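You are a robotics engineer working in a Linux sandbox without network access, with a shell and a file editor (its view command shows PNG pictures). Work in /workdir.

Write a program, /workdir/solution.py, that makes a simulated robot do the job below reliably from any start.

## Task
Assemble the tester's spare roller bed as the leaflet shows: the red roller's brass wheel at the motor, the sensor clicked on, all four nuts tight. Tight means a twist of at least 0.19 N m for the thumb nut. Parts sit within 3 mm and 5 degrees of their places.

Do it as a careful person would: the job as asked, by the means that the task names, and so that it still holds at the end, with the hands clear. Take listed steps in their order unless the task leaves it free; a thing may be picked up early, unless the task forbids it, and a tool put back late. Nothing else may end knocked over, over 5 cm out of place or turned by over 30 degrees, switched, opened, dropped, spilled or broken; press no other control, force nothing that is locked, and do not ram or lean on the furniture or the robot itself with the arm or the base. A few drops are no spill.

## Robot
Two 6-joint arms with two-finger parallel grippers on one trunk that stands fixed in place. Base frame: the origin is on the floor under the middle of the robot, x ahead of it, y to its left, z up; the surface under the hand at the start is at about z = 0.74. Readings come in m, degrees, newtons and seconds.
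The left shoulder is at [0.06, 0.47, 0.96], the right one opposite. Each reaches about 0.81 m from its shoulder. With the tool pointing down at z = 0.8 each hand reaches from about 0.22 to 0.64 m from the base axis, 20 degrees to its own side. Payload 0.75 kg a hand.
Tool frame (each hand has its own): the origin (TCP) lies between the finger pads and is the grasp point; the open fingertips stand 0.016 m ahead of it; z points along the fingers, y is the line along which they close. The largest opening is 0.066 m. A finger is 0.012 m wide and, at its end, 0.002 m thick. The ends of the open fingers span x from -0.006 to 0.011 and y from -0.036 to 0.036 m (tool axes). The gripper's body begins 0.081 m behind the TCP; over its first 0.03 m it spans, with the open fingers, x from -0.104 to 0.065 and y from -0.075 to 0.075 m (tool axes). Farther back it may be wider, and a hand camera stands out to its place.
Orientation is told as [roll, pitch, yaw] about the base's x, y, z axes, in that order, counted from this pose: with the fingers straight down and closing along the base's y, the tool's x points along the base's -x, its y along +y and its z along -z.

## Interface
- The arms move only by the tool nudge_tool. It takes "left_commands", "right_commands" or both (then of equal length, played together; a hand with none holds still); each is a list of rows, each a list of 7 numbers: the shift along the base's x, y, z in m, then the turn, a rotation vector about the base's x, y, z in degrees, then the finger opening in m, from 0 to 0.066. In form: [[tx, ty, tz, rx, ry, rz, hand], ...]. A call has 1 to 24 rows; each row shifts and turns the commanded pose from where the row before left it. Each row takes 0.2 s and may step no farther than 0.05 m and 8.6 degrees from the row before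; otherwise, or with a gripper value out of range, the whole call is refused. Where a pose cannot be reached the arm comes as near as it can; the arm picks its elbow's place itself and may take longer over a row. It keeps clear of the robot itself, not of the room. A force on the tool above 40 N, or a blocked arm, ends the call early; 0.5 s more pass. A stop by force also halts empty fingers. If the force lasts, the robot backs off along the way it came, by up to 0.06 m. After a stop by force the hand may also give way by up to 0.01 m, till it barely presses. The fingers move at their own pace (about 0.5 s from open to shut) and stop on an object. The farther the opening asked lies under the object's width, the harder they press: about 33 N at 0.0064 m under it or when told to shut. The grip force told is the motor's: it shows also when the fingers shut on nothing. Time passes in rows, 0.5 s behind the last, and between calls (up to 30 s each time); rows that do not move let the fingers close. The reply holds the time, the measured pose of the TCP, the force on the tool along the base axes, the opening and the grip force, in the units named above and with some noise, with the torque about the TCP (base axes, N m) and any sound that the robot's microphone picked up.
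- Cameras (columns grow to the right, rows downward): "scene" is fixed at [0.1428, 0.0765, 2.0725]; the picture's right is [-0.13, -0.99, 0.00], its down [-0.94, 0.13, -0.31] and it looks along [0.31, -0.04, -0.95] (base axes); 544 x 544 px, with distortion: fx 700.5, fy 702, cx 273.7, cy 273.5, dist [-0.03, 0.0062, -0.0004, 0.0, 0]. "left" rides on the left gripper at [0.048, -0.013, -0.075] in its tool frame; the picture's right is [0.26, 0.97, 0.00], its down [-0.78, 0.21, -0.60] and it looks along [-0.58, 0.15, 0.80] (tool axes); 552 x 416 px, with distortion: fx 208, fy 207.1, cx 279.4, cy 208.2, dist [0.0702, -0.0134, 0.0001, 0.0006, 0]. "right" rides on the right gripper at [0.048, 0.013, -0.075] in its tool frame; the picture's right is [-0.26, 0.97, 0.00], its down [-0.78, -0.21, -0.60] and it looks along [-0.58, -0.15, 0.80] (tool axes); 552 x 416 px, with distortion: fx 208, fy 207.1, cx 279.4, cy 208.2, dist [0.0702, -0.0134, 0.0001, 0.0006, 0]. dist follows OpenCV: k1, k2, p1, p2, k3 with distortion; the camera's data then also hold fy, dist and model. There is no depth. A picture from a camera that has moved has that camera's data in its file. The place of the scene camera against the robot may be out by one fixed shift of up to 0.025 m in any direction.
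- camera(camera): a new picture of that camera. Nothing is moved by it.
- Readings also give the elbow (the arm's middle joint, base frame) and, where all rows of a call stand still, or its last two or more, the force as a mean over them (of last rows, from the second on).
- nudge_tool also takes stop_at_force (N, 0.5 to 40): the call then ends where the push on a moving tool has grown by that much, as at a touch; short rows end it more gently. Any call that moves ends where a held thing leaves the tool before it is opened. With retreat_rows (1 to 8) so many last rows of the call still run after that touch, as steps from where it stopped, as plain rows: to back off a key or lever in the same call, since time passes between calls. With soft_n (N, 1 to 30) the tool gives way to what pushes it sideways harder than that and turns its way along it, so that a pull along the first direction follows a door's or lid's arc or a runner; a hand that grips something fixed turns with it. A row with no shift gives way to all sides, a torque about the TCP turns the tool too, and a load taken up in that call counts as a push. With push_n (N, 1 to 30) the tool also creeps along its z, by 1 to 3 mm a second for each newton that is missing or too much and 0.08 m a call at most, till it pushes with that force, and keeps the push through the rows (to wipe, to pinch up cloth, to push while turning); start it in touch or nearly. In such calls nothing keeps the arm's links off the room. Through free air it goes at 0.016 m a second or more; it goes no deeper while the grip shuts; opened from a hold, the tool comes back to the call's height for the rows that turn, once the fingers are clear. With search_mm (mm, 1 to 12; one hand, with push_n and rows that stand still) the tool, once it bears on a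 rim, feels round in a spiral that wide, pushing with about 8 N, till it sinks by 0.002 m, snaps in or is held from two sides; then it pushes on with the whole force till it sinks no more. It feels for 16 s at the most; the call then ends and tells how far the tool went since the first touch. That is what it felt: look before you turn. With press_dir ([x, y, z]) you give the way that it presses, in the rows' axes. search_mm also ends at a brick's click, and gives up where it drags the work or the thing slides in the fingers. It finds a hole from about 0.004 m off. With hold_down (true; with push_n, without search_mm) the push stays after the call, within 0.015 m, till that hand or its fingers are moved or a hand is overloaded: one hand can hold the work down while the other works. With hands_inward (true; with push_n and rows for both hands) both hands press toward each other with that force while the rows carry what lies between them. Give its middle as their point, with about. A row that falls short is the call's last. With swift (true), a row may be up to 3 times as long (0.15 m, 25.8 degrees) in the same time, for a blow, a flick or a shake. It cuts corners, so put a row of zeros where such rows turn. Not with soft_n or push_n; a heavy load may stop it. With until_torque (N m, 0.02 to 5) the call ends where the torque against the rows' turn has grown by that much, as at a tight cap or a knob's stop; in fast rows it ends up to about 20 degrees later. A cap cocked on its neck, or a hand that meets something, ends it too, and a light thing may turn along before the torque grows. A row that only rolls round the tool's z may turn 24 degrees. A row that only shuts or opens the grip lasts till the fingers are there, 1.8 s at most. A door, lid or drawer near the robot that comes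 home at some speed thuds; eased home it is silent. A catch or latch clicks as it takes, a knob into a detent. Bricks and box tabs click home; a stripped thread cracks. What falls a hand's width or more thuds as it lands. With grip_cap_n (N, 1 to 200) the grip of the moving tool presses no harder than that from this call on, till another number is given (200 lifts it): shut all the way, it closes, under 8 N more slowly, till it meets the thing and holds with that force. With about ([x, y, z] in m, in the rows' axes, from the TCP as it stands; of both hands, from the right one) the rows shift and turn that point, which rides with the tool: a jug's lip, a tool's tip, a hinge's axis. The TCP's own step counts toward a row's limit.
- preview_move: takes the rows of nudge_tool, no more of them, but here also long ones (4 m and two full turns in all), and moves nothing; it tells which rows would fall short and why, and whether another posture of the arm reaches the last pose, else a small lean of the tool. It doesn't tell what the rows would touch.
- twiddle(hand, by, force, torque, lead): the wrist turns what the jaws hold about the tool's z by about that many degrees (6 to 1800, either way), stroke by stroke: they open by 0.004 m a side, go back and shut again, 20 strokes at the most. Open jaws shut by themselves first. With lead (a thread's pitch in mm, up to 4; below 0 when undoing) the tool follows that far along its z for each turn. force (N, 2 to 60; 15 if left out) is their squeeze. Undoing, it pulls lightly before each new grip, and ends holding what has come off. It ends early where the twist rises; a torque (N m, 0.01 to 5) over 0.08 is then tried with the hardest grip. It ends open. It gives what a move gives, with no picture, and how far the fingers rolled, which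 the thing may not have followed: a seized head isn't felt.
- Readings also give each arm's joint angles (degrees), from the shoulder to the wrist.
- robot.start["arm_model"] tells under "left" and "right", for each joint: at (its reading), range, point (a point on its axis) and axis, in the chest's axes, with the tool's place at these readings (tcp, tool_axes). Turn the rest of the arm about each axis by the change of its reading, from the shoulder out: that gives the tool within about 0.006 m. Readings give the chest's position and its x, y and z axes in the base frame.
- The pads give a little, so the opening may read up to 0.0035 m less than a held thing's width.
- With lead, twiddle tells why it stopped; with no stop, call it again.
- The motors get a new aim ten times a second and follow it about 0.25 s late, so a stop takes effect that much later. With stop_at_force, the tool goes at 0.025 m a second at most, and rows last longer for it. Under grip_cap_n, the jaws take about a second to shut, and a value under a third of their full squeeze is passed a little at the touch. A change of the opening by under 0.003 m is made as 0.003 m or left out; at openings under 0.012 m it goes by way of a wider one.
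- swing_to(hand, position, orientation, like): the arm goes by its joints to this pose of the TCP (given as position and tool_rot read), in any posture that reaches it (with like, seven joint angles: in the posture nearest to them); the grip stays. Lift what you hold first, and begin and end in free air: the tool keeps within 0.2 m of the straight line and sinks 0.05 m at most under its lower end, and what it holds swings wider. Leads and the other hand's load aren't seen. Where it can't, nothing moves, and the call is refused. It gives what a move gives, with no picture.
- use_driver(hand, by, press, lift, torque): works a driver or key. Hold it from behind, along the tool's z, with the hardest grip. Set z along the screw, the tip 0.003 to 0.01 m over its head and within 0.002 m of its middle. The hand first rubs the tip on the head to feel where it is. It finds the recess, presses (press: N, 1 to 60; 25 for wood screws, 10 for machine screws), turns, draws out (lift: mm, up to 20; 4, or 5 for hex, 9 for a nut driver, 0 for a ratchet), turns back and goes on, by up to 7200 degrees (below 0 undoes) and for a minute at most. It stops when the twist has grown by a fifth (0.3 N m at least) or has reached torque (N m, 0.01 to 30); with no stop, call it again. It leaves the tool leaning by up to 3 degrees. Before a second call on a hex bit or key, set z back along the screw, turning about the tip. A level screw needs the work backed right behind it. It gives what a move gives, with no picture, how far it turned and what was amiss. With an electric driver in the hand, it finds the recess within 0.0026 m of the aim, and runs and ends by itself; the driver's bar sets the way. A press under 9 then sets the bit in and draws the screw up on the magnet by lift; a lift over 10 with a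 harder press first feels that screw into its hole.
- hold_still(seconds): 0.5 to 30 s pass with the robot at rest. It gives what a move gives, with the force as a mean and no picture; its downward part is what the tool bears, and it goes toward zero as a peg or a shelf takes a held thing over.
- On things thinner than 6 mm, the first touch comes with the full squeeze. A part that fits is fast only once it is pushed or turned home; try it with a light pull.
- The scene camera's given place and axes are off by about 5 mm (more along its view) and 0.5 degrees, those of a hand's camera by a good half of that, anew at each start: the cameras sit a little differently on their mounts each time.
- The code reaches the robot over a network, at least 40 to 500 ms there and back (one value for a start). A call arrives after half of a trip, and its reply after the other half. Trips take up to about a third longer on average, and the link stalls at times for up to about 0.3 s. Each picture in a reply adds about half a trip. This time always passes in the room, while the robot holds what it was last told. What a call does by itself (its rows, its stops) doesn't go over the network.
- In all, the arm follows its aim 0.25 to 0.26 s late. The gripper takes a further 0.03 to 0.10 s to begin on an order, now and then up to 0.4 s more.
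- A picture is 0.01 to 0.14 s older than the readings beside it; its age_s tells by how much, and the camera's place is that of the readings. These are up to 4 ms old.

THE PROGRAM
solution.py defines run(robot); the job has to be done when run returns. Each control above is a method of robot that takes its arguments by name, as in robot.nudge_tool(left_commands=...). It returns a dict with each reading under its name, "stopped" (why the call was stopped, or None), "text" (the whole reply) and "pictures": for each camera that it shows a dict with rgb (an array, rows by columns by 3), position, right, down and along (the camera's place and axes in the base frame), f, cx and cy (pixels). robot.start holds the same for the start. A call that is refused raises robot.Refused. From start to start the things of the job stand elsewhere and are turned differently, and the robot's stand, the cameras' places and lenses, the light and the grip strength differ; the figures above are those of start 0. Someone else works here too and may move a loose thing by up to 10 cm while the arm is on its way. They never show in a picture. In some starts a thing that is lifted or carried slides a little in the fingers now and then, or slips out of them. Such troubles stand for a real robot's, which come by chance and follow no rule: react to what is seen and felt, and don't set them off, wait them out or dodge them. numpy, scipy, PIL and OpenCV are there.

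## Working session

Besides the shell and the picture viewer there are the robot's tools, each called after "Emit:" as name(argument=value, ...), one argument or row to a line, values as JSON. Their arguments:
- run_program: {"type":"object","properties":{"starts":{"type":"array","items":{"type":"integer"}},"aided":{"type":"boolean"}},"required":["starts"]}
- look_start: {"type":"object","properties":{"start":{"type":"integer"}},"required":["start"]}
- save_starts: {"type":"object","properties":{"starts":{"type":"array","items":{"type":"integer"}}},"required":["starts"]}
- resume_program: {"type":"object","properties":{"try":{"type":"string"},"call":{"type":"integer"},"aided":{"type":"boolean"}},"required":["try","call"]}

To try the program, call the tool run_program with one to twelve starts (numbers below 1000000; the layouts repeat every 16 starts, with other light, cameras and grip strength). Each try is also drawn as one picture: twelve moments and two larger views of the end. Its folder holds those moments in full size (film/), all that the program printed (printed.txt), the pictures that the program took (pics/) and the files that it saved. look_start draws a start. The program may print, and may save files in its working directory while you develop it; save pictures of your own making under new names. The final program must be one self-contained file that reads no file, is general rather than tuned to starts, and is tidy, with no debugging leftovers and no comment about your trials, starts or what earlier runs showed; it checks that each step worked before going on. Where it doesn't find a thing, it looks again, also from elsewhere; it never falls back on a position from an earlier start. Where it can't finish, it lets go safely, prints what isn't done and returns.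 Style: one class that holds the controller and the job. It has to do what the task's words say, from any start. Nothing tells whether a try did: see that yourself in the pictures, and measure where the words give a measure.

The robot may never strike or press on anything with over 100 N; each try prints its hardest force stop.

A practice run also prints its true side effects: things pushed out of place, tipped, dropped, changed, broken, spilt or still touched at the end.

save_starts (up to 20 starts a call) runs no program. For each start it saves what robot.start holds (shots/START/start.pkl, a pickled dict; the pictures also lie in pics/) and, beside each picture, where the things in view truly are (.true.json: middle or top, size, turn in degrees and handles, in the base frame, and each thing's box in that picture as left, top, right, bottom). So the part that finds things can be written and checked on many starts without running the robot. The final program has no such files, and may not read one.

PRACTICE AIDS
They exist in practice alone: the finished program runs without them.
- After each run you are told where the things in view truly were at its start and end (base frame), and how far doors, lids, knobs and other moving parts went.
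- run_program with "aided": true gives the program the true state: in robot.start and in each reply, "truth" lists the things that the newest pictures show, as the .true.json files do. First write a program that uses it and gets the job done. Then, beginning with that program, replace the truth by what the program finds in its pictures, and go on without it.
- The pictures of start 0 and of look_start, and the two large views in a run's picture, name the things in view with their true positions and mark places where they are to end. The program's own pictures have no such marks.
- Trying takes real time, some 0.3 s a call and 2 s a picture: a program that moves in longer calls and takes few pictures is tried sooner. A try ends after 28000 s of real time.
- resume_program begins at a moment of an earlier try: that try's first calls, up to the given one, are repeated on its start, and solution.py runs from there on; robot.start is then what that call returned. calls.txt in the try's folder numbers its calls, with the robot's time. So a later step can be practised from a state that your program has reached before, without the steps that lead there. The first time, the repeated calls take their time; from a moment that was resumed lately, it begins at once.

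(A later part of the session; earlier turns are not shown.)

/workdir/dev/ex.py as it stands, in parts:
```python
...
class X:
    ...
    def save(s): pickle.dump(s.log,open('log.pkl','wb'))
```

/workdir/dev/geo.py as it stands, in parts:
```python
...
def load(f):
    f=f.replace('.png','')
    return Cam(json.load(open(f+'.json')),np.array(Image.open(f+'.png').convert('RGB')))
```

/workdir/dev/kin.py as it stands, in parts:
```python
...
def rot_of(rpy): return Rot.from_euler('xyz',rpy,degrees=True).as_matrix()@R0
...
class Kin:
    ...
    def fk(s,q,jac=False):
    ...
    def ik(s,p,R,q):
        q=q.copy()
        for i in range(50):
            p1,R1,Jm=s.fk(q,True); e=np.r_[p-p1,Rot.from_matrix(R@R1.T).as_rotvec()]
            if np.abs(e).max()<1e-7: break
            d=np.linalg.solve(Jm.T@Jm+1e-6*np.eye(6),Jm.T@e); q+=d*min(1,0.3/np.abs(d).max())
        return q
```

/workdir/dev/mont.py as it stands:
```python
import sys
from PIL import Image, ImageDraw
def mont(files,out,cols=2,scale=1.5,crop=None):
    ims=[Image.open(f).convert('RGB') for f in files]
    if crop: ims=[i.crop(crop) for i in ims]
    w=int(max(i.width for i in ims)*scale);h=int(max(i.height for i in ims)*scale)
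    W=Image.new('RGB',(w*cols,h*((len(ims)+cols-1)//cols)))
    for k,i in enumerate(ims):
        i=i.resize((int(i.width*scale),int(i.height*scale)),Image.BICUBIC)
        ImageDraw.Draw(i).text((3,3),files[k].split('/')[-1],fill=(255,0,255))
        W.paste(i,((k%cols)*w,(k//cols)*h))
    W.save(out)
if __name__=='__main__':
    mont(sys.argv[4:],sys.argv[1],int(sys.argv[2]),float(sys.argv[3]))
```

```bash
cd /workdir; python3 -c "import matplotlib; print(matplotlib.__version__)"; python3 - <<'EOF'
import sys,pickle,re; sys.path.insert(0,'dev')
from kin import *
np.set_printoptions(precision=2,suppress=True,linewidth=200)
st=5
s=pickle.load(open(f'shots/{st}/start.pkl','rb')); fr=pickle.load(open(f'runs/006_start{st}/fr.pkl','rb')); K=Kin(s,'right');h='right'
p0=fr[0][0][0]
for i,((p,R),l) in enumerate(fr):
    pm=np.array(l[h+'_position']); Rm=rot_of(l[h+'_tool_rot'])
    q=np.radians(np.array(l[h+'_joint angles'])[J]); q=K.ik(pm,Rm,q); qc=K.ik(p,R,q)
    if i%2==1 and i<66: print(i,'cmd',(p-p0)*1e3,'meas',(pm-p0)*1e3,l[h+'_tool_rot'],'lag',np.degrees(qc-q),l[h+'_force'])
EOF
P=runs/006_start5/pics;  python3 dev/mont.py pics/a.png 3 1.2 $(ls $P/*right.png | sed -n '4p;6p;7p;10p;13p;15p;18p;20p;24p')
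```

```text
1 cmd [ 0.  0. -2.] meas [-3.4 -4.7 -0.5] [0.0, 0.3, -0.3] lag [ 0.14  1.03 -1.48 -0.26  0.26 -0.05] [-5.2, -6.1, 1.9]
3 cmd [ 0.  0. -6.] meas [-3.  -3.6 -4.6] [0.0, 0.3, -0.3] lag [ 0.09  0.83 -1.15 -0.26  0.13 -0.1 ] [-4.7, -5.3, 1.4]
5 cmd [  0.   0. -10.] meas [-1.8 -2.1 -7.4] [0.3, 0.1, -0.3] lag [ 0.1   0.81 -0.87 -0.3   0.23 -0.07] [-2.3, -3.0, 2.4]
7 cmd [  0.   0. -14.] meas [-0.8 -0.9 -9.8] [0.5, -0.1, -0.3] lag [ 0.09  0.85 -0.6  -0.26  0.2  -0.09] [1.2, 1.6, 3.4]
9 cmd [  0.   0. -18.] meas [ -0.9  -1.7 -13.5] [0.6, -0.1, -0.3] lag [ 0.17  1.04 -0.88 -0.34  0.37  0.02] [1.3, 1.5, 3.2]
11 cmd [  0.   0. -14.] meas [ -2.3  -2.6 -14.2] [0.2, 0.1, -0.3] lag [ 0.07  0.65 -1.18 -0.23  0.63 -0.13] [-2.1, -4.1, -0.1]
13 cmd [  0.   0. -10.] meas [ -3.2  -4.1 -14.2] [-0.2, 0.5, -0.3] lag [ 0.12  0.27 -1.36 -0.29  0.63 -0.04] [-2.8, -2.5, -0.6]
15 cmd [ 0.  0. -6.] meas [ -3.9  -5.3 -13.6] [-0.5, 0.7, -0.3] lag [ 0.14  0.   -1.62 -0.26  0.79 -0.05] [-2.8, -3.3, -2.5]
17 cmd [ 0.  0. -2.] meas [ -4.8  -6.  -12.3] [-0.8, 1.0, -0.3] lag [ 0.12 -0.27 -1.71 -0.31  0.73 -0.04] [-1.6, -2.3, -5.0]
19 cmd [ -4.8  -6.4 -10.7] meas [ -4.8  -6.4 -10.7] [-1.0, 1.1, -0.3] lag [0. 0. 0. 0. 0. 0.] [-0.2, -0.2, -6.3]
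21 cmd [-4.8 -6.4 -6.7] meas [-4.6 -6.1 -8.4] [-1.1, 1.2, -0.3] lag [ 0.   -0.29  0.15 -0.02  0.    0.01] [0.2, 0.2, -6.3]
23 cmd [-4.8 -6.4 -2.7] meas [-4.3 -5.8 -3.8] [-1.1, 1.2, -0.3] lag [ 0.01 -0.32  0.32 -0.02 -0.14  0.02] [0.8, 0.4, -6.0]
25 cmd [-4.8 -6.4 -6.7] meas [-3.4 -4.8 -3.1] [-0.9, 1.0, -0.3] lag [ 0.    0.01  0.75  0.02 -0.61 -0.01] [3.3, 5.1, -2.4]
27 cmd [ -4.8  -6.4 -10.7] meas [-2.7 -3.6 -3.7] [-0.4, 0.6, -0.3] lag [-0.02  0.45  0.7   0.01 -0.37 -0.04] [6.9, 8.7, -1.0]
29 cmd [ -4.8  -6.4 -14.7] meas [-2.2 -3.4 -4.6] [-0.2, 0.4, -0.3] lag [-0.    0.81  0.73  0.05 -0.48 -0.04] [5.0, 6.5, 0.3]
31 cmd [ -4.8  -6.4 -14.7] meas [-2.3 -3.6 -4.6] [-0.2, 0.4, -0.3] lag [ 0.    0.85  0.66  0.05 -0.45 -0.03] [1.9, 2.6, 0.0]
33 cmd [ -6.8  -6.4 -14.7] meas [-2.4 -3.4 -5.5] [-0.2, 0.4, -0.3] lag [ 0.17  0.54  1.02  0.05 -0.5   0.13] [4.8, 5.3, 1.1]
35 cmd [ -8.8  -6.4 -14.7] meas [-4.1 -4.2 -6.6] [-0.3, 0.5, -0.3] lag [ 0.26  0.44  0.96  0.04 -0.48  0.23] [4.7, 7.2, -0.5]
37 cmd [-10.8  -6.4 -14.7] meas [-5.7 -4.1 -8. ] [-0.4, 0.6, -0.3] lag [ 0.3   0.19  1.11  0.03 -0.52  0.28] [8.1, 7.9, -1.7]
39 cmd [-12.8  -6.4 -14.7] meas [-8.4 -5.1 -9.8] [-0.7, 0.8, -0.2] lag [ 0.3   0.03  1.    0.07 -0.61  0.36] [8.3, 8.8, -1.1]
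41 cmd [-14.8  -6.4 -14.7] meas [-10.3  -4.7 -11. ] [-0.7, 0.8, -0.2] lag [ 0.28 -0.13  1.03  0.07 -0.48  0.34] [7.8, 8.6, -1.5]
43 cmd [-12.8  -6.4 -14.7] meas [-10.4  -4.7 -10.8] [-0.7, 0.8, -0.2] lag [ 0.08  0.11  0.65  0.06 -0.34  0.14] [4.6, 4.4, -4.4]
45 cmd [-10.8  -6.4 -14.7] meas [-10.5  -4.8 -10.2] [-0.7, 0.8, -0.2] lag [-0.11  0.4   0.27  0.05 -0.25 -0.05] [-1.6, -2.3, -3.5]
47 cmd [ -8.8  -6.4 -14.7] meas [-9.  -4.  -8.6] [-0.5, 0.6, -0.2] lag [-0.24  0.65  0.17  0.09 -0.12 -0.18] [-2.8, -3.9, -3.2]
49 cmd [ -6.8  -6.4 -14.7] meas [-6.1 -3.9 -6.5] [-0.3, 0.5, -0.2] lag [-0.14  0.85  0.27  0.03 -0.2  -0.06] [-4.7, -4.3, -1.9]
51 cmd [ -4.8  -6.4 -14.7] meas [-4.4 -3.6 -4.6] [-0.2, 0.3, -0.2] lag [-0.23  1.12  0.19  0.13 -0.19 -0.2 ] [-5.9, -5.8, -0.5]
53 cmd [ -2.8  -6.4 -14.7] meas [-2.8 -3.5 -3.7] [-0.1, 0.3, -0.2] lag [-0.25  1.28  0.11  0.06 -0.18 -0.18] [-5.9, -7.2, -0.9]
55 cmd [ -0.8  -6.4 -14.7] meas [ 0.  -4.3 -2.3] [0.0, 0.2, -0.3] lag [-0.11  1.5   0.02  0.07 -0.17 -0.16] [-6.8, -7.9, -0.1]
57 cmd [ -2.8  -6.4 -14.7] meas [ 0.1 -4.2 -2.2] [0.0, 0.2, -0.3] lag [ 0.07  1.26  0.46  0.08 -0.37  0.03] [-1.4, -1.0, 0.8]
59 cmd [ -4.8  -6.4 -14.7] meas [ 0.1 -4.  -2.3] [0.0, 0.2, -0.3] lag [ 0.25  1.    0.89  0.08 -0.55  0.2 ] [2.7, 2.4, 2.1]
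61 cmd [ -6.8  -6.4 -14.7] meas [-1.8 -4.  -3.8] [-0.1, 0.3, -0.3] lag [ 0.26  0.78  0.95  0.07 -0.54  0.22] [5.1, 6.6, 0.9]
63 cmd [ -6.8  -6.4 -14.7] meas [-2.8 -4.3 -4.2] [-0.2, 0.3, -0.2] lag [ 0.16  0.86  0.74  0.14 -0.48  0.19] [3.1, 3.7, 0.6]
65 cmd [ -6.8  -8.4 -14.7] meas [-3.3 -5.  -5.7] [-0.2, 0.4, -0.2] lag [ 0.05  0.58  0.92  0.05 -0.43  0.12] [6.3, 5.9, 0.6]Traceback (most recent call last):
  File "<string>", line 1, in <module>
    import matplotlib; print(matplotlib.__version__)
    ^^^^^^^^^^^^^^^^^
ModuleNotFoundError: No module named 'matplotlib'
```

View /workdir/pics/a.png

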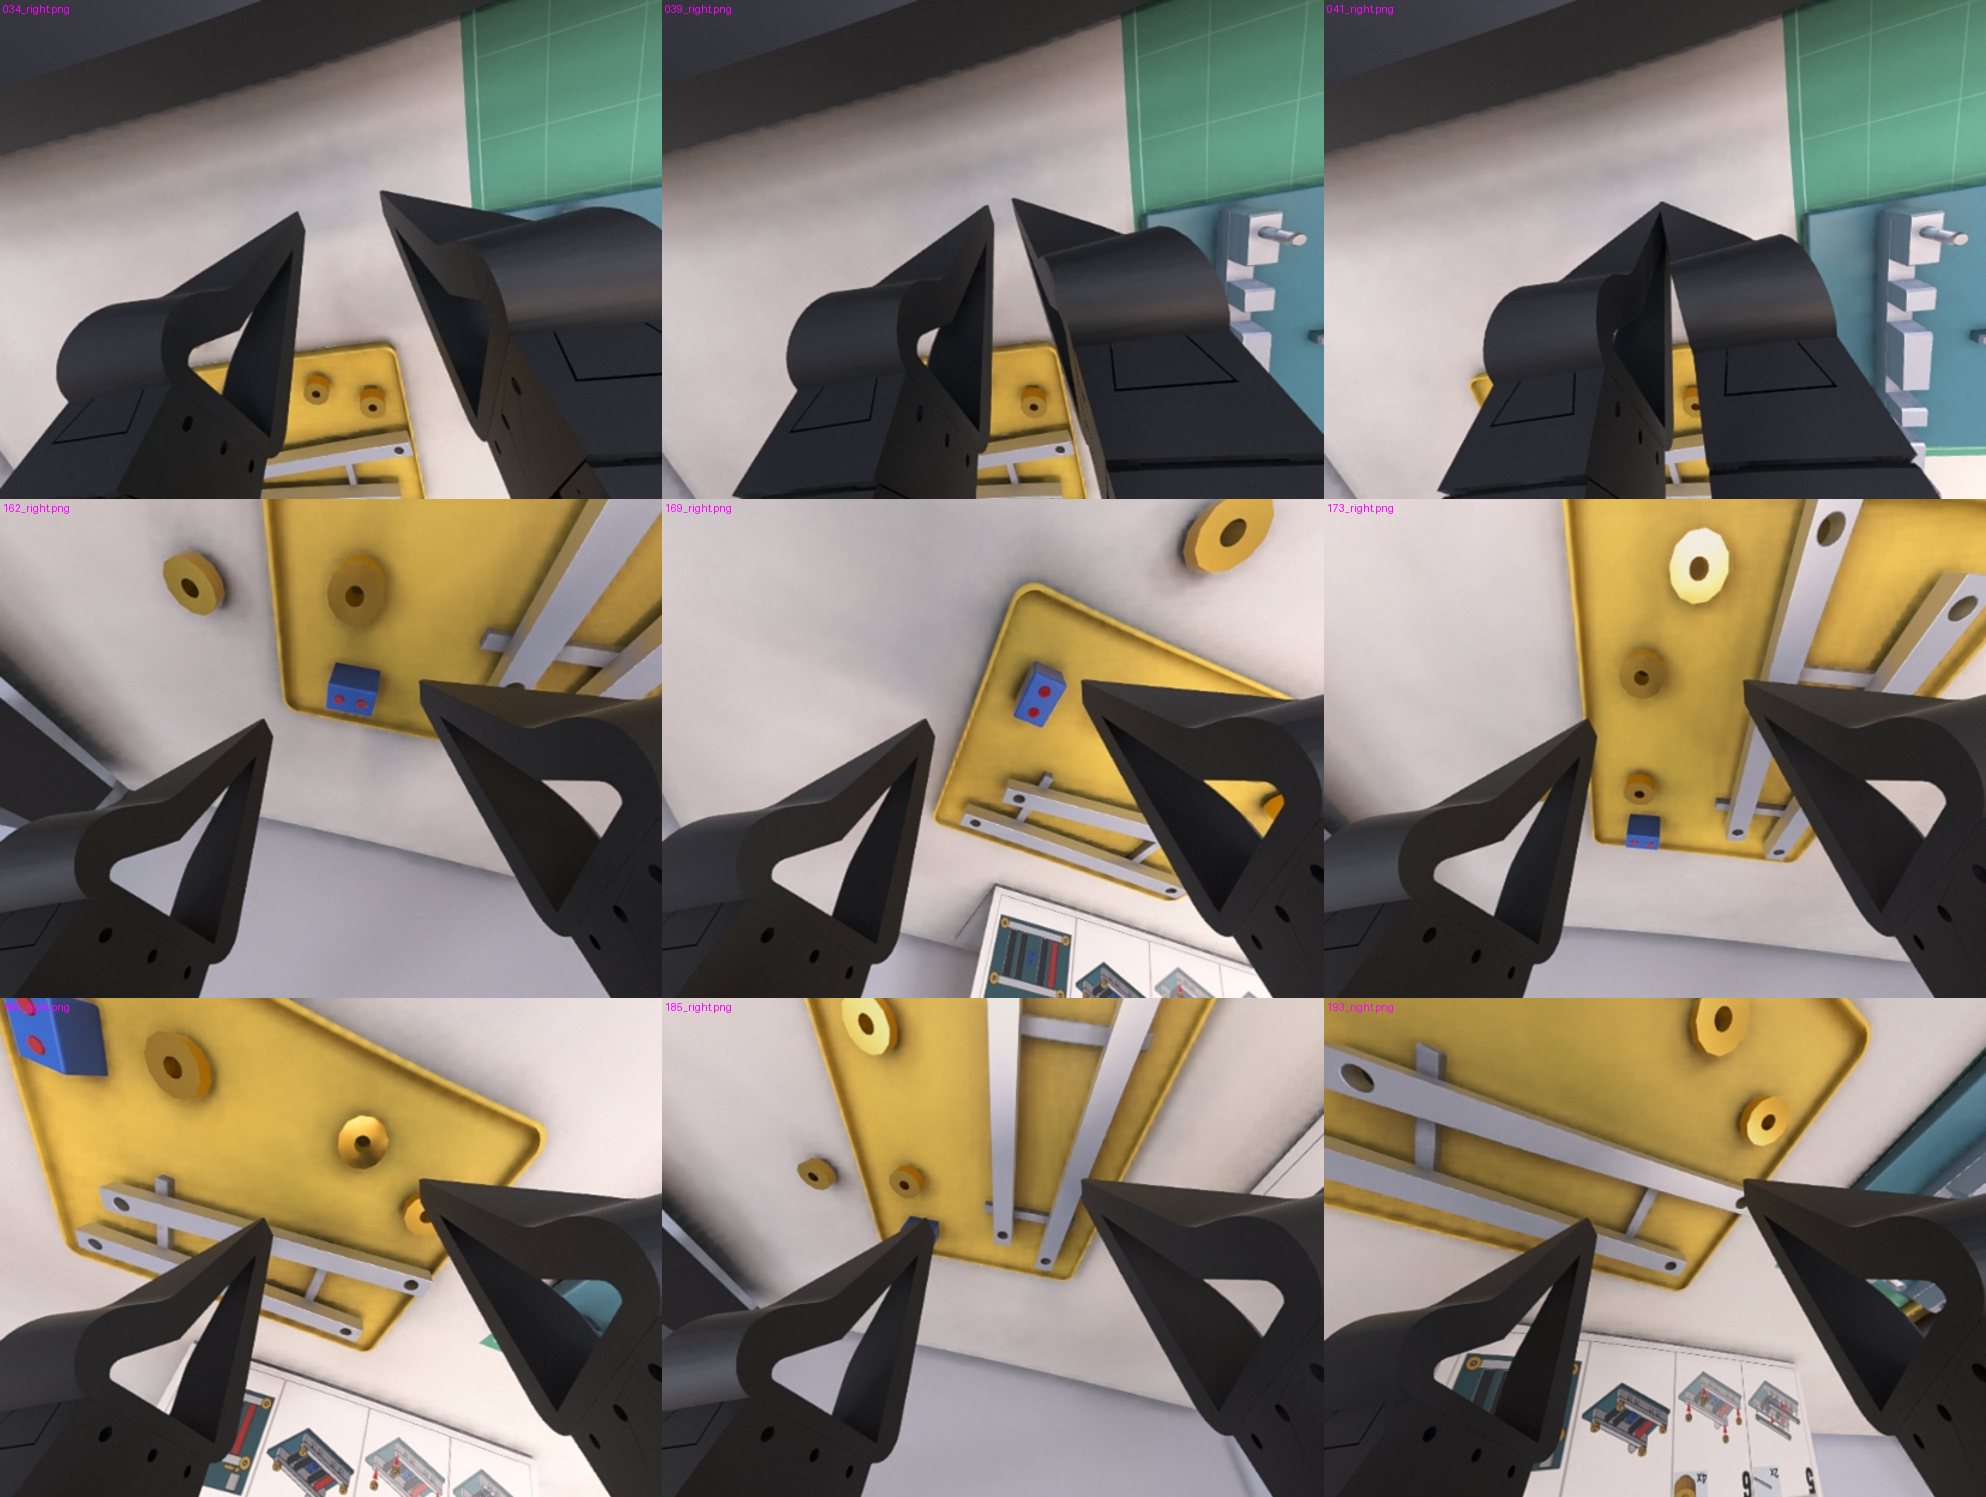

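```bash
cd /workdir; cat > dev/plot.py <<'EOF'
import numpy as np, cv2
from PIL import Image
COL=[(220,0,0),(0,140,0),(0,0,220),(200,120,0),(150,0,150),(0,150,150)]
def panel(series,title='',w=600,h=260,x=None):
    im=np.full((h,w,3),255,np.uint8); a=np.concatenate([np.ravel(s) for s in series]); lo,hi=np.nanmin(a),np.nanmax(a); hi+=1e-9
    Y=lambda y:(h-12-(np.asarray(y)-lo)/(hi-lo)*(h-30))
    for t in np.linspace(lo,hi,5): cv2.line(im,(0,int(Y(t))),(w,int(Y(t))),(225,225,225)); cv2.putText(im,'%.2f'%t,(0,int(Y(t))),0,.4,(0,0,0))
    for k,s in enumerate(series):
        X=np.linspace(45,w-5,len(s)) if x is None else 45+(np.array(x)-min(x))/(max(x)-min(x))*(w-50)
        P=np.c_[X,Y(s)].astype(np.int32); cv2.polylines(im,[P],False,COL[k%6],1,cv2.LINE_AA)
        for p in P: cv2.circle(im,tuple(p),2,COL[k%6],-1)
    cv2.putText(im,title,(60,12),0,.5,(0,0,0)); return im
def sheet(ps,cols,out='/workdir/pics/a.png'):
    ps=list(ps)
    while len(ps)%cols: ps.append(np.zeros_like(ps[0]))
    Image.fromarray(np.vstack([np.hstack(ps[i:i+cols]) for i in range(0,len(ps),cols)])).save(out)
EOF
python3 - <<'EOF'
import sys,pickle,re; sys.path.insert(0,'dev')
from kin import *
from plot import *
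ps=[[] for _ in range(5)]
for st in (2,5,11):
    s=pickle.load(open(f'shots/{st}/start.pkl','rb')); fr=pickle.load(open(f'runs/006_start{st}/fr.pkl','rb')); K=Kin(s,'right');h='right'
    p=np.array([0.36,-0.1,0.87]); R=rot_of([0,0,0]); C=[]
    for ax in (2,0,1):
        for sg,n in ((-1,10),(1,14),(-1,6)):
            for i in range(n): p=p.copy(); p[ax]+=sg*(0.002 if ax==2 else 0.001); C.append(p)
        C+=[p,p]
    Q=[];QC=[]
    for p,(_,l) in zip(C,fr):
        pm=np.array(l[h+'_position']); Rm=rot_of(l[h+'_tool_rot'])
        q=np.radians(np.array(l[h+'_joint angles'])[J]); q=K.ik(pm,Rm,q); Q.append(np.degrees(q)); QC.append(np.degrees(K.ik(p,R,q)))
    Q=np.array(Q);QC=np.array(QC)
    for j in range(5): ps[j].append(panel([QC[:,j]-QC[0,j],Q[:,j]-QC[0,j],QC[:,j]-Q[:,j]],f'start {st} joint {j} cmd(r) meas(g) lag(b)'))
sheet(sum(ps,[]),3)
EOF
```

```text
(no output)
```

View /workdir/pics/a.png

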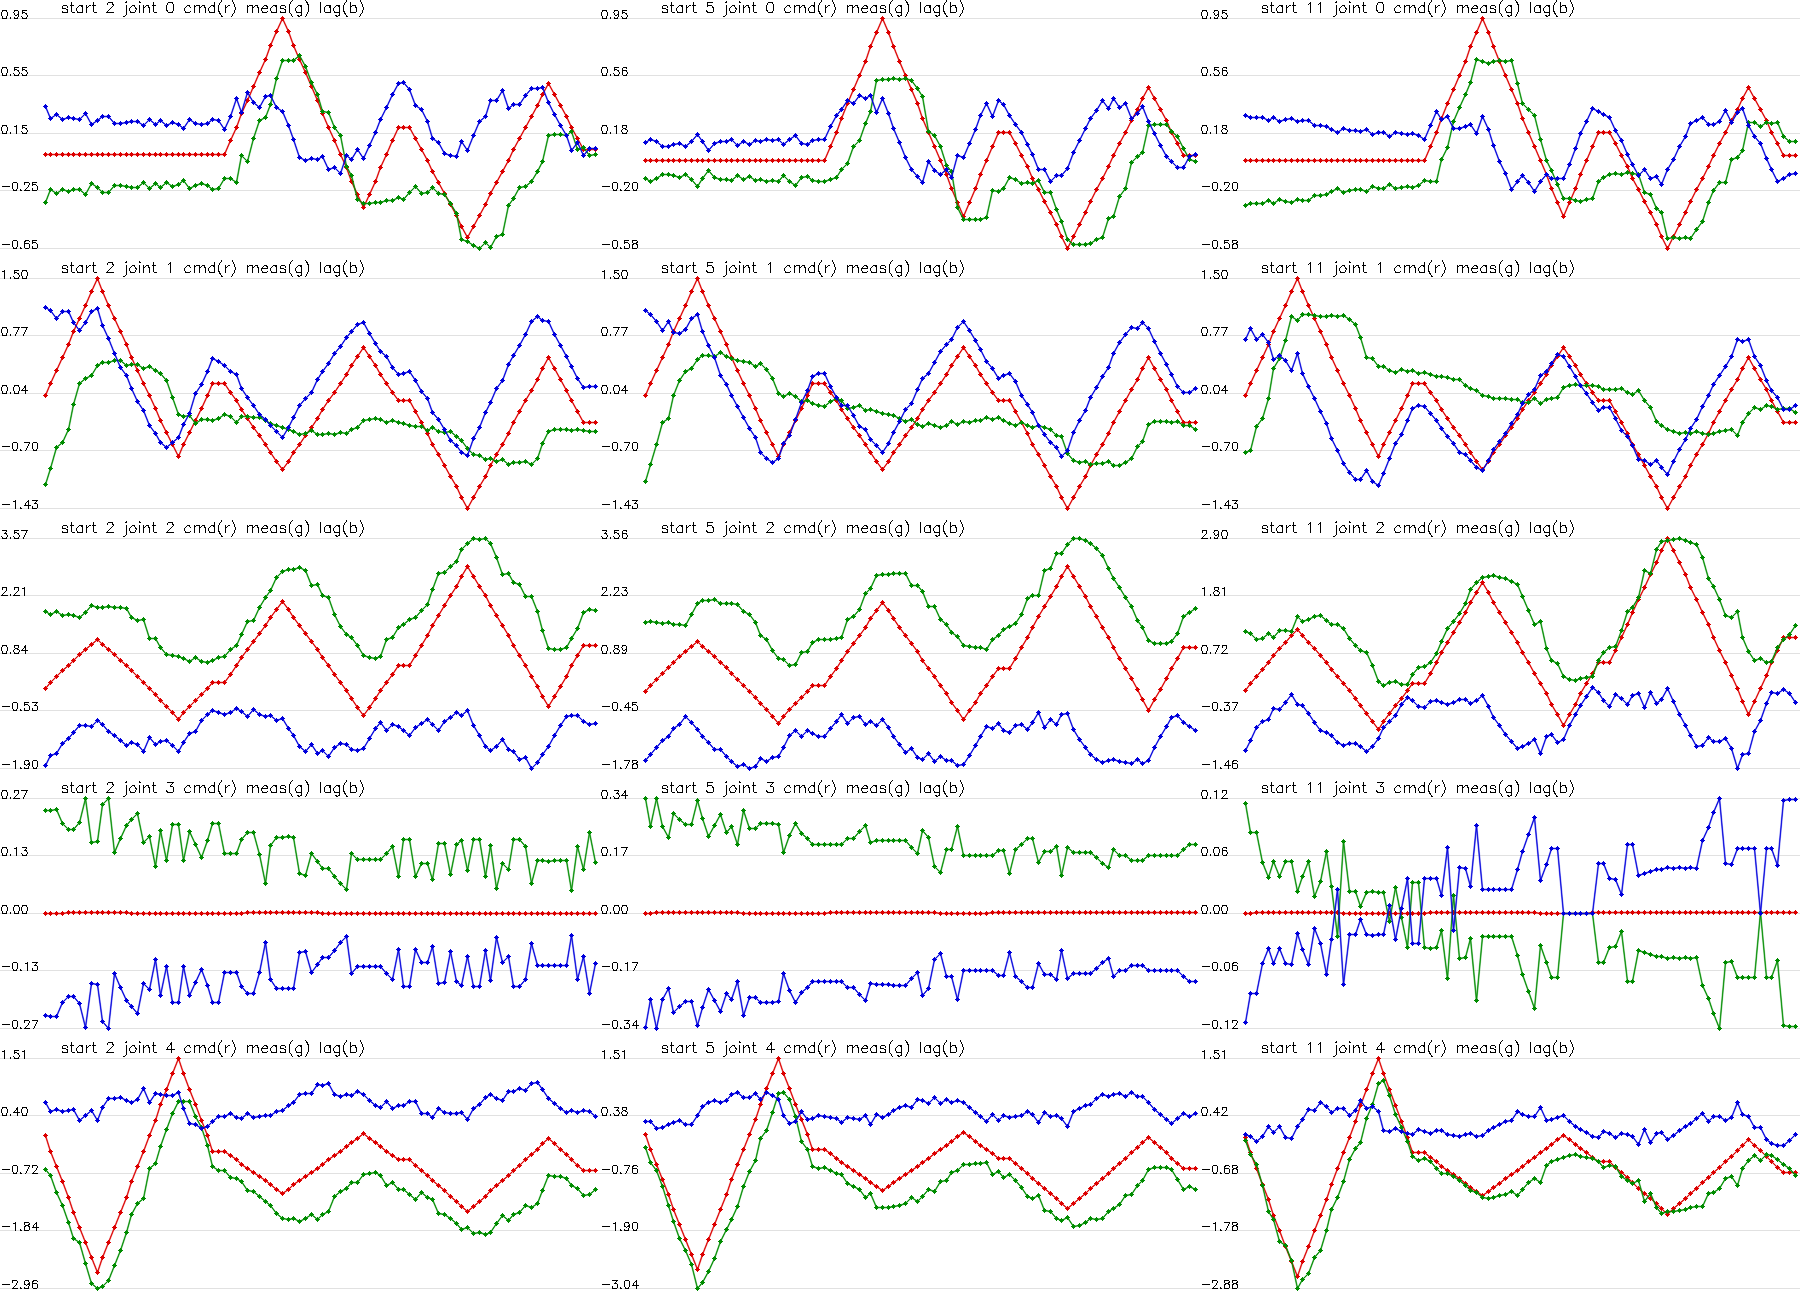

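```bash
cd /workdir; python3 - <<'EOF'
import sys,pickle,re; sys.path.insert(0,'dev')
from kin import *
np.set_printoptions(precision=3,suppress=True,linewidth=200)
for st in (2,5,11):
    s=pickle.load(open(f'shots/{st}/start.pkl','rb')); fr=pickle.load(open(f'runs/006_start{st}/fr.pkl','rb')); K=Kin(s,'right');h='right'
    p=np.array([0.36,-0.1,0.87]); R=rot_of([0,0,0]); C=[]
    for ax in (2,0,1):
        for sg,n in ((-1,10),(1,14),(-1,6)):
            for i in range(n): p=p.copy(); p[ax]+=sg*(0.002 if ax==2 else 0.001); C.append(p)
        C+=[p,p]
    L=[];TQ=[]
    for p,(_,l) in zip(C,fr):
        pm=np.array(l[h+'_position']); Rm=rot_of(l[h+'_tool_rot'])
        q=np.radians(np.array(l[h+'_joint angles'])[J]); q=K.ik(pm,Rm,q); L.append(K.ik(p,R,q)-q)
        TQ.append(-K.fk(q,True)[2].T@np.r_[l[h+'_force'],l[h+'_ft_torque']])
    L=np.array(L);TQ=np.array(TQ)
    print(st,[ (np.round(np.polyfit(L[:,j],TQ[:,j],1),2).tolist(),round(np.corrcoef(L[:,j],TQ[:,j])[0,1],2)) for j in range(6)])
print(fr[-1][1]['text'])
from PIL import Image
im=[Image.open(f'runs/006_start5/pics/{n}_right.png').resize((1104,832),Image.BICUBIC).point(lambda v:255*(v/255)**0.55) for n in('030','034')]
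import glob; f=sorted(glob.glob('runs/006_start5/pics/*right.png'))
im=[Image.open(f[k]).crop((0,120,552,416)).resize((1656,888),Image.BICUBIC).point(lambda v:255*(v/255)**0.55) for k in(1,4)]
W=Image.new('RGB',(1656,1776)); W.paste(im[0]);W.paste(im[1],(0,888)); W.save('pics/a.png')
EOF
```

```text
2 [([49.32, -0.16], np.float64(0.51)), ([36.95, -0.45], np.float64(0.35)), ([258.84, 4.9], np.float64(0.83)), ([-4.37, -0.03], np.float64(-0.04)), ([-151.79, 1.69], np.float64(-0.48)), ([1.82, -0.02], np.float64(0.18))]
5 [([32.8, -0.05], np.float64(0.33)), ([32.51, -0.45], np.float64(0.29)), ([296.37, 6.0], np.float64(0.9)), ([18.95, 0.05], np.float64(0.15)), ([-184.34, 1.7], np.float64(-0.49)), ([4.29, -0.01], np.float64(0.46))]
11 [([42.91, -0.11], np.float64(0.44)), ([33.36, -0.16], np.float64(0.29)), ([285.04, 3.02], np.float64(0.87)), ([2.84, -0.04], np.float64(0.02)), ([-178.62, 0.99], np.float64(-0.51)), ([2.39, -0.0], np.float64(0.3))]
time: 145.6
left_position: [0.299, 0.4489, 1.0061]
left_tool_rot: [-0.9, -0.1, 0.2]
left_force: [0.9, 1.0, 0.8]
left_mean force: [0.29, 0.09, -0.04]
left_ft_torque: [0.02, 0.03, -0.05]
left_grip_width: 0.0661
left_grasp_force: 0.1
left_joint angles: [4.4, -21.7, 0.0, 122.2, 0.9, 79.4, 4.4]
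left_elbow: [0.005, 0.4741, 1.2609]
right_position: [0.3569, -0.1028, 0.8639]
right_tool_rot: [-0.3, 0.1, -0.2]
right_force: [1.8, 3.6, 0.6]
right_mean force: [2.49, 3.52, 0.76]
right_ft_torque: [-0.09, 0.08, -0.03]
right_grip_width: 0.0661
right_grasp_force: 0.1
right_joint angles: [51.0, 30.0, 0.0, 85.0, 0.0, 65.4, 51.2]
right_elbow: [0.1869, -0.3131, 1.1898]
chest position: [-0.0001, -0.0, 0.96]
chest axes: [[1.0, 0.0, 0.0], [0.0, 1.0, 0.0], [0.0, 0.0, 1.0]]
```

View /workdir/pics/a.png

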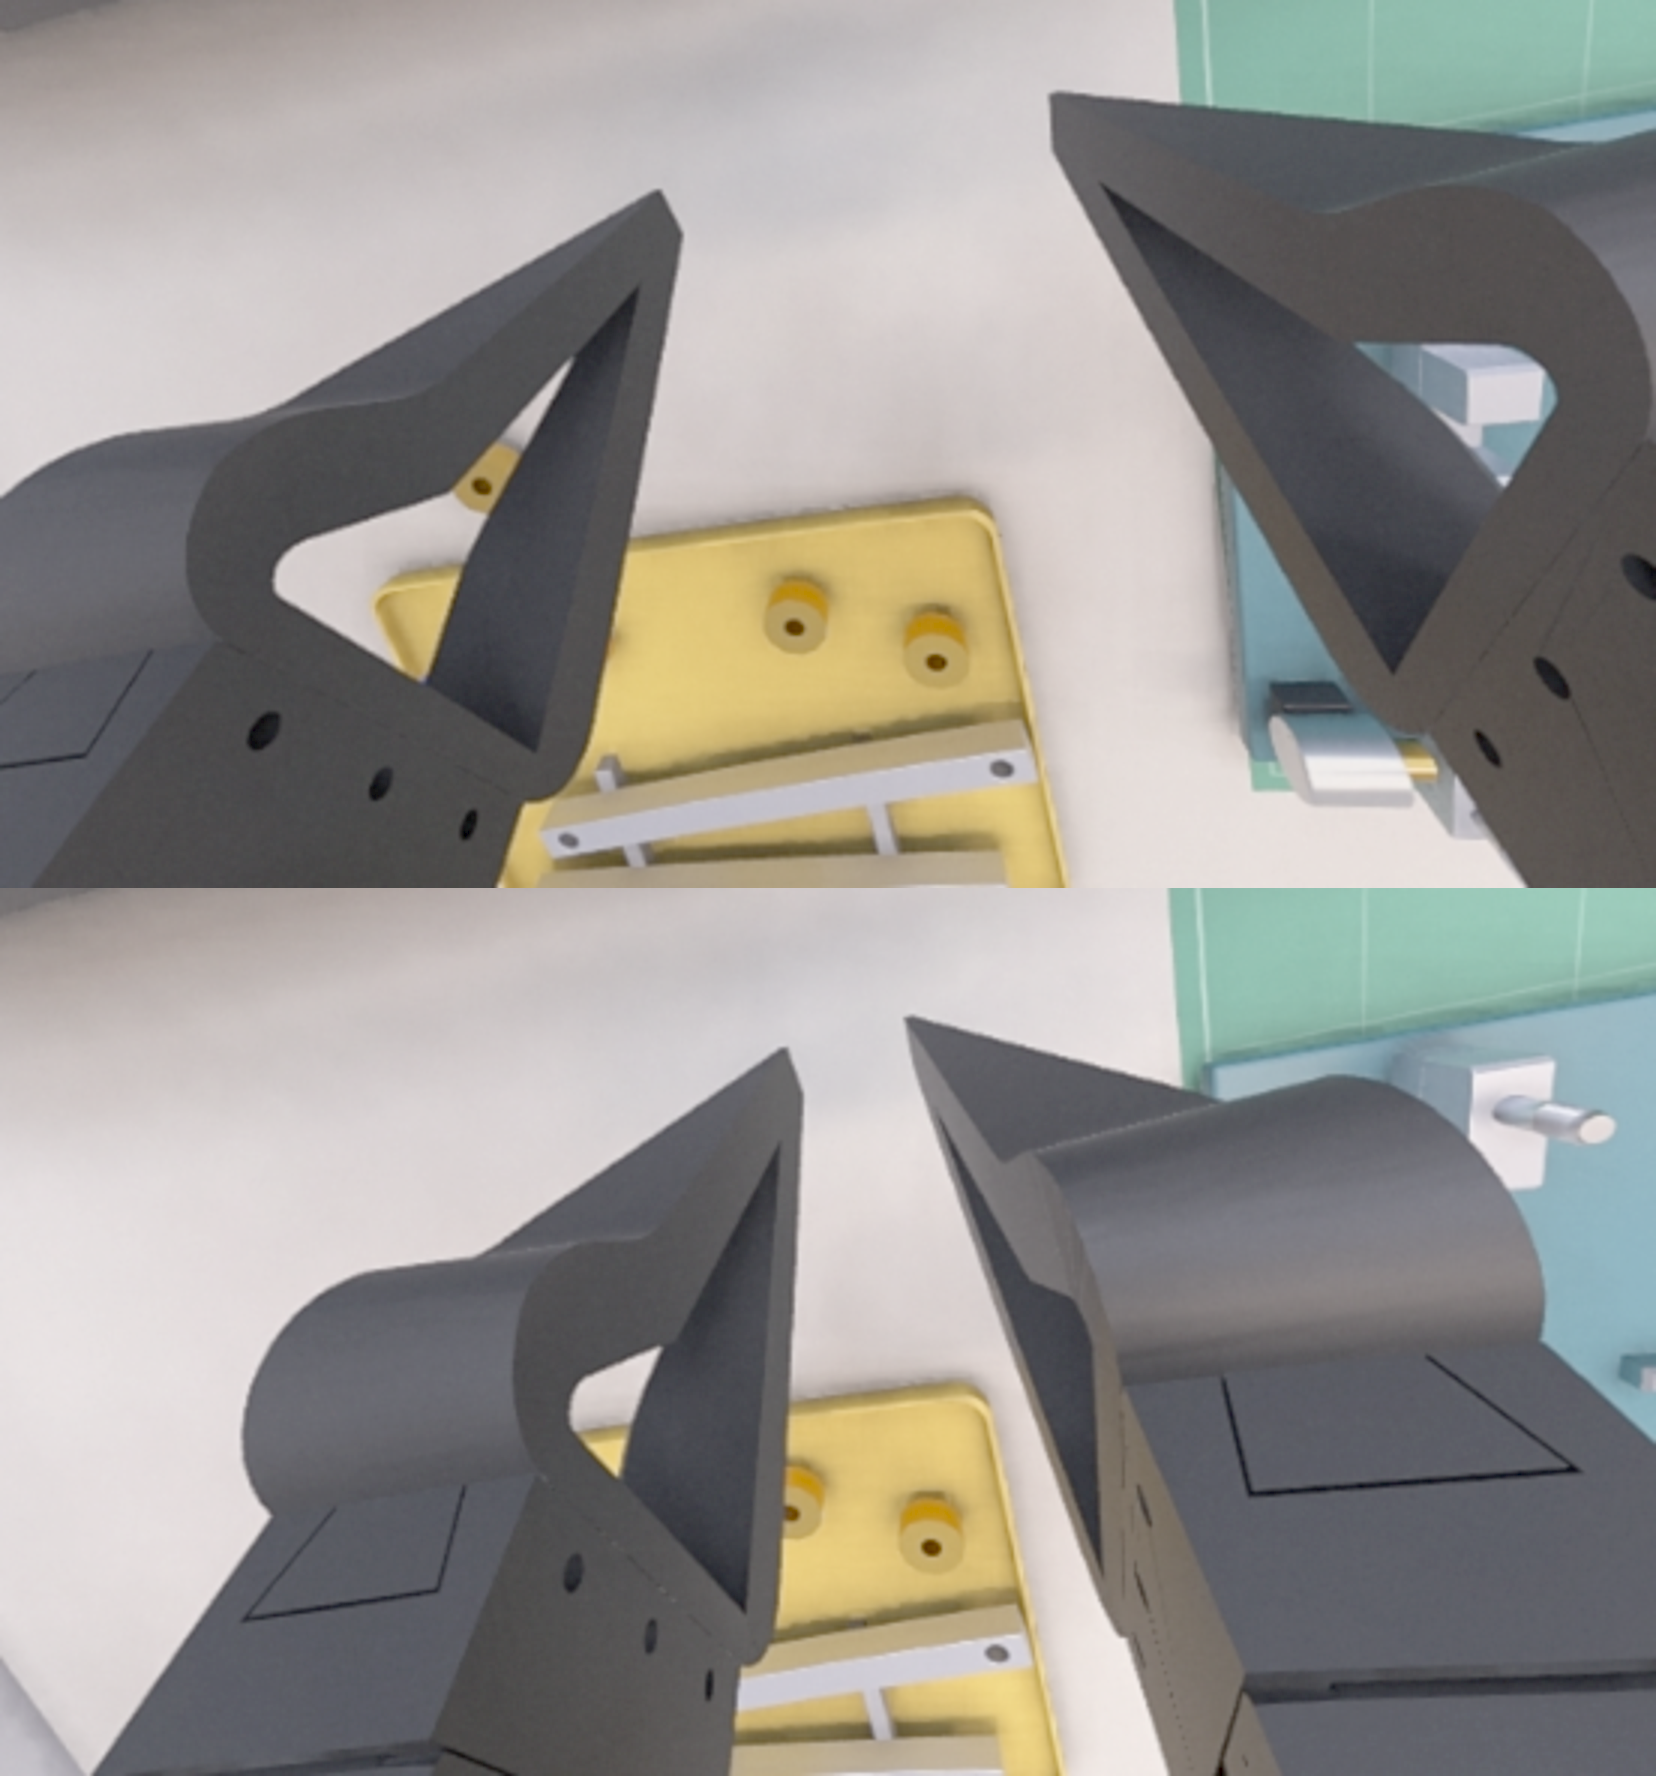

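```bash
cd /workdir; ls; ls dev runs; wc -l dev/*.py; cat solution.py
```

```text
dev
pics
runs
shots
solution.py
start0
dev:
__pycache__
ba.py
ex.py
fm.py
fpar.pkl
geo.py
kin.py
mont.py
plot.py
t1.py
t2.py
t3.py
t4.py
t5.py
vis.py

runs:
002_start1
003_start0
004_start0
005_start14
005_start2
005_start5
006_start11
006_start2
006_start5
   42 dev/ba.py
   40 dev/ex.py
   31 dev/fm.py
   23 dev/geo.py
   28 dev/kin.py
   14 dev/mont.py
   16 dev/plot.py
   13 dev/t1.py
   17 dev/t2.py
   21 dev/t3.py
   23 dev/t4.py
   36 dev/t5.py
  171 dev/vis.py
  475 total
import sys; sys.path.insert(0,'/workdir/dev')
from ex import *
SH={'left':np.array([0.06,0.47,0.96]),'right':np.array([0.06,-0.47,0.96])}
def run(robot):
    x=X(robot); x.quiet=1; rng=np.random.default_rng(1)
    x.go('right',[0.3,-0.5,1.05],rot_of([0,0,0]))
    x.go('left',[0.3,0.45,1.0],rot_of([0,0,0]))
    x.snap('scene'); tr=x.truth
    for h,sg in (('left',1),('right',-1)):
        x.go(h,[0.27,0.15*sg,0.86],rot_of([0,20,0]))
        for g in (0.066,0.05,0.035,0.02,0.01,0.0,0.026,0.066):
            x.grip(h,g,4); x.snap(h)
        if h=='left': x.go('left',[0.3,0.45,1.0],rot_of([0,0,0]))
    fr=[]
    h='right'; x.go(h,[0.36,-0.1,0.87],rot_of([0,0,0]))
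    for ax in (2,0,1):
        for sg,n in ((-1,10),(1,14),(-1,6)):
            for i in range(n):
                d=np.zeros(3); d[ax]=sg*(0.002 if ax==2 else 0.001); x.rel(h,d); fr.append((x.cmd[h],x.last))
        for i in range(2):
            x.last=robot.hold_still(seconds=3); fr.append((x.cmd[h],x.last))
    pickle.dump(fr,open('fr.pkl','wb'))
    def around(h,c,n,lo,hi):
        for yaw in np.linspace(-70,70,n):
            for k in range(1000):
                p=np.array(c)+[rng.uniform(-0.03,0.03),rng.uniform(-0.03,0.03),0]; p[2]=rng.uniform(lo,hi)
                R=rv(np.r_[rng.normal(0,10,2),0])@rot_of([0,0,yaw])
                if np.linalg.norm(p-0.2*R[:,2]-SH[h])<0.585: break
            x.go(h,p,R); x.snap(h)
    g=lambda n:[o['centre'] for o in tr if n in o['name']]
    around('right',g('sensor')[0],5,0.805,0.83)
    around('right',g('nut')[1],5,0.80,0.82)
    around('right',g('bar')[0],6,0.81,0.86)
    x.go('right',[0.3,-0.5,1.05],rot_of([0,0,0]))
    x.go('left',[0.45,0.3,0.9])
    around('left',g('drive')[0],8,0.815,0.86)
    x.save()
```

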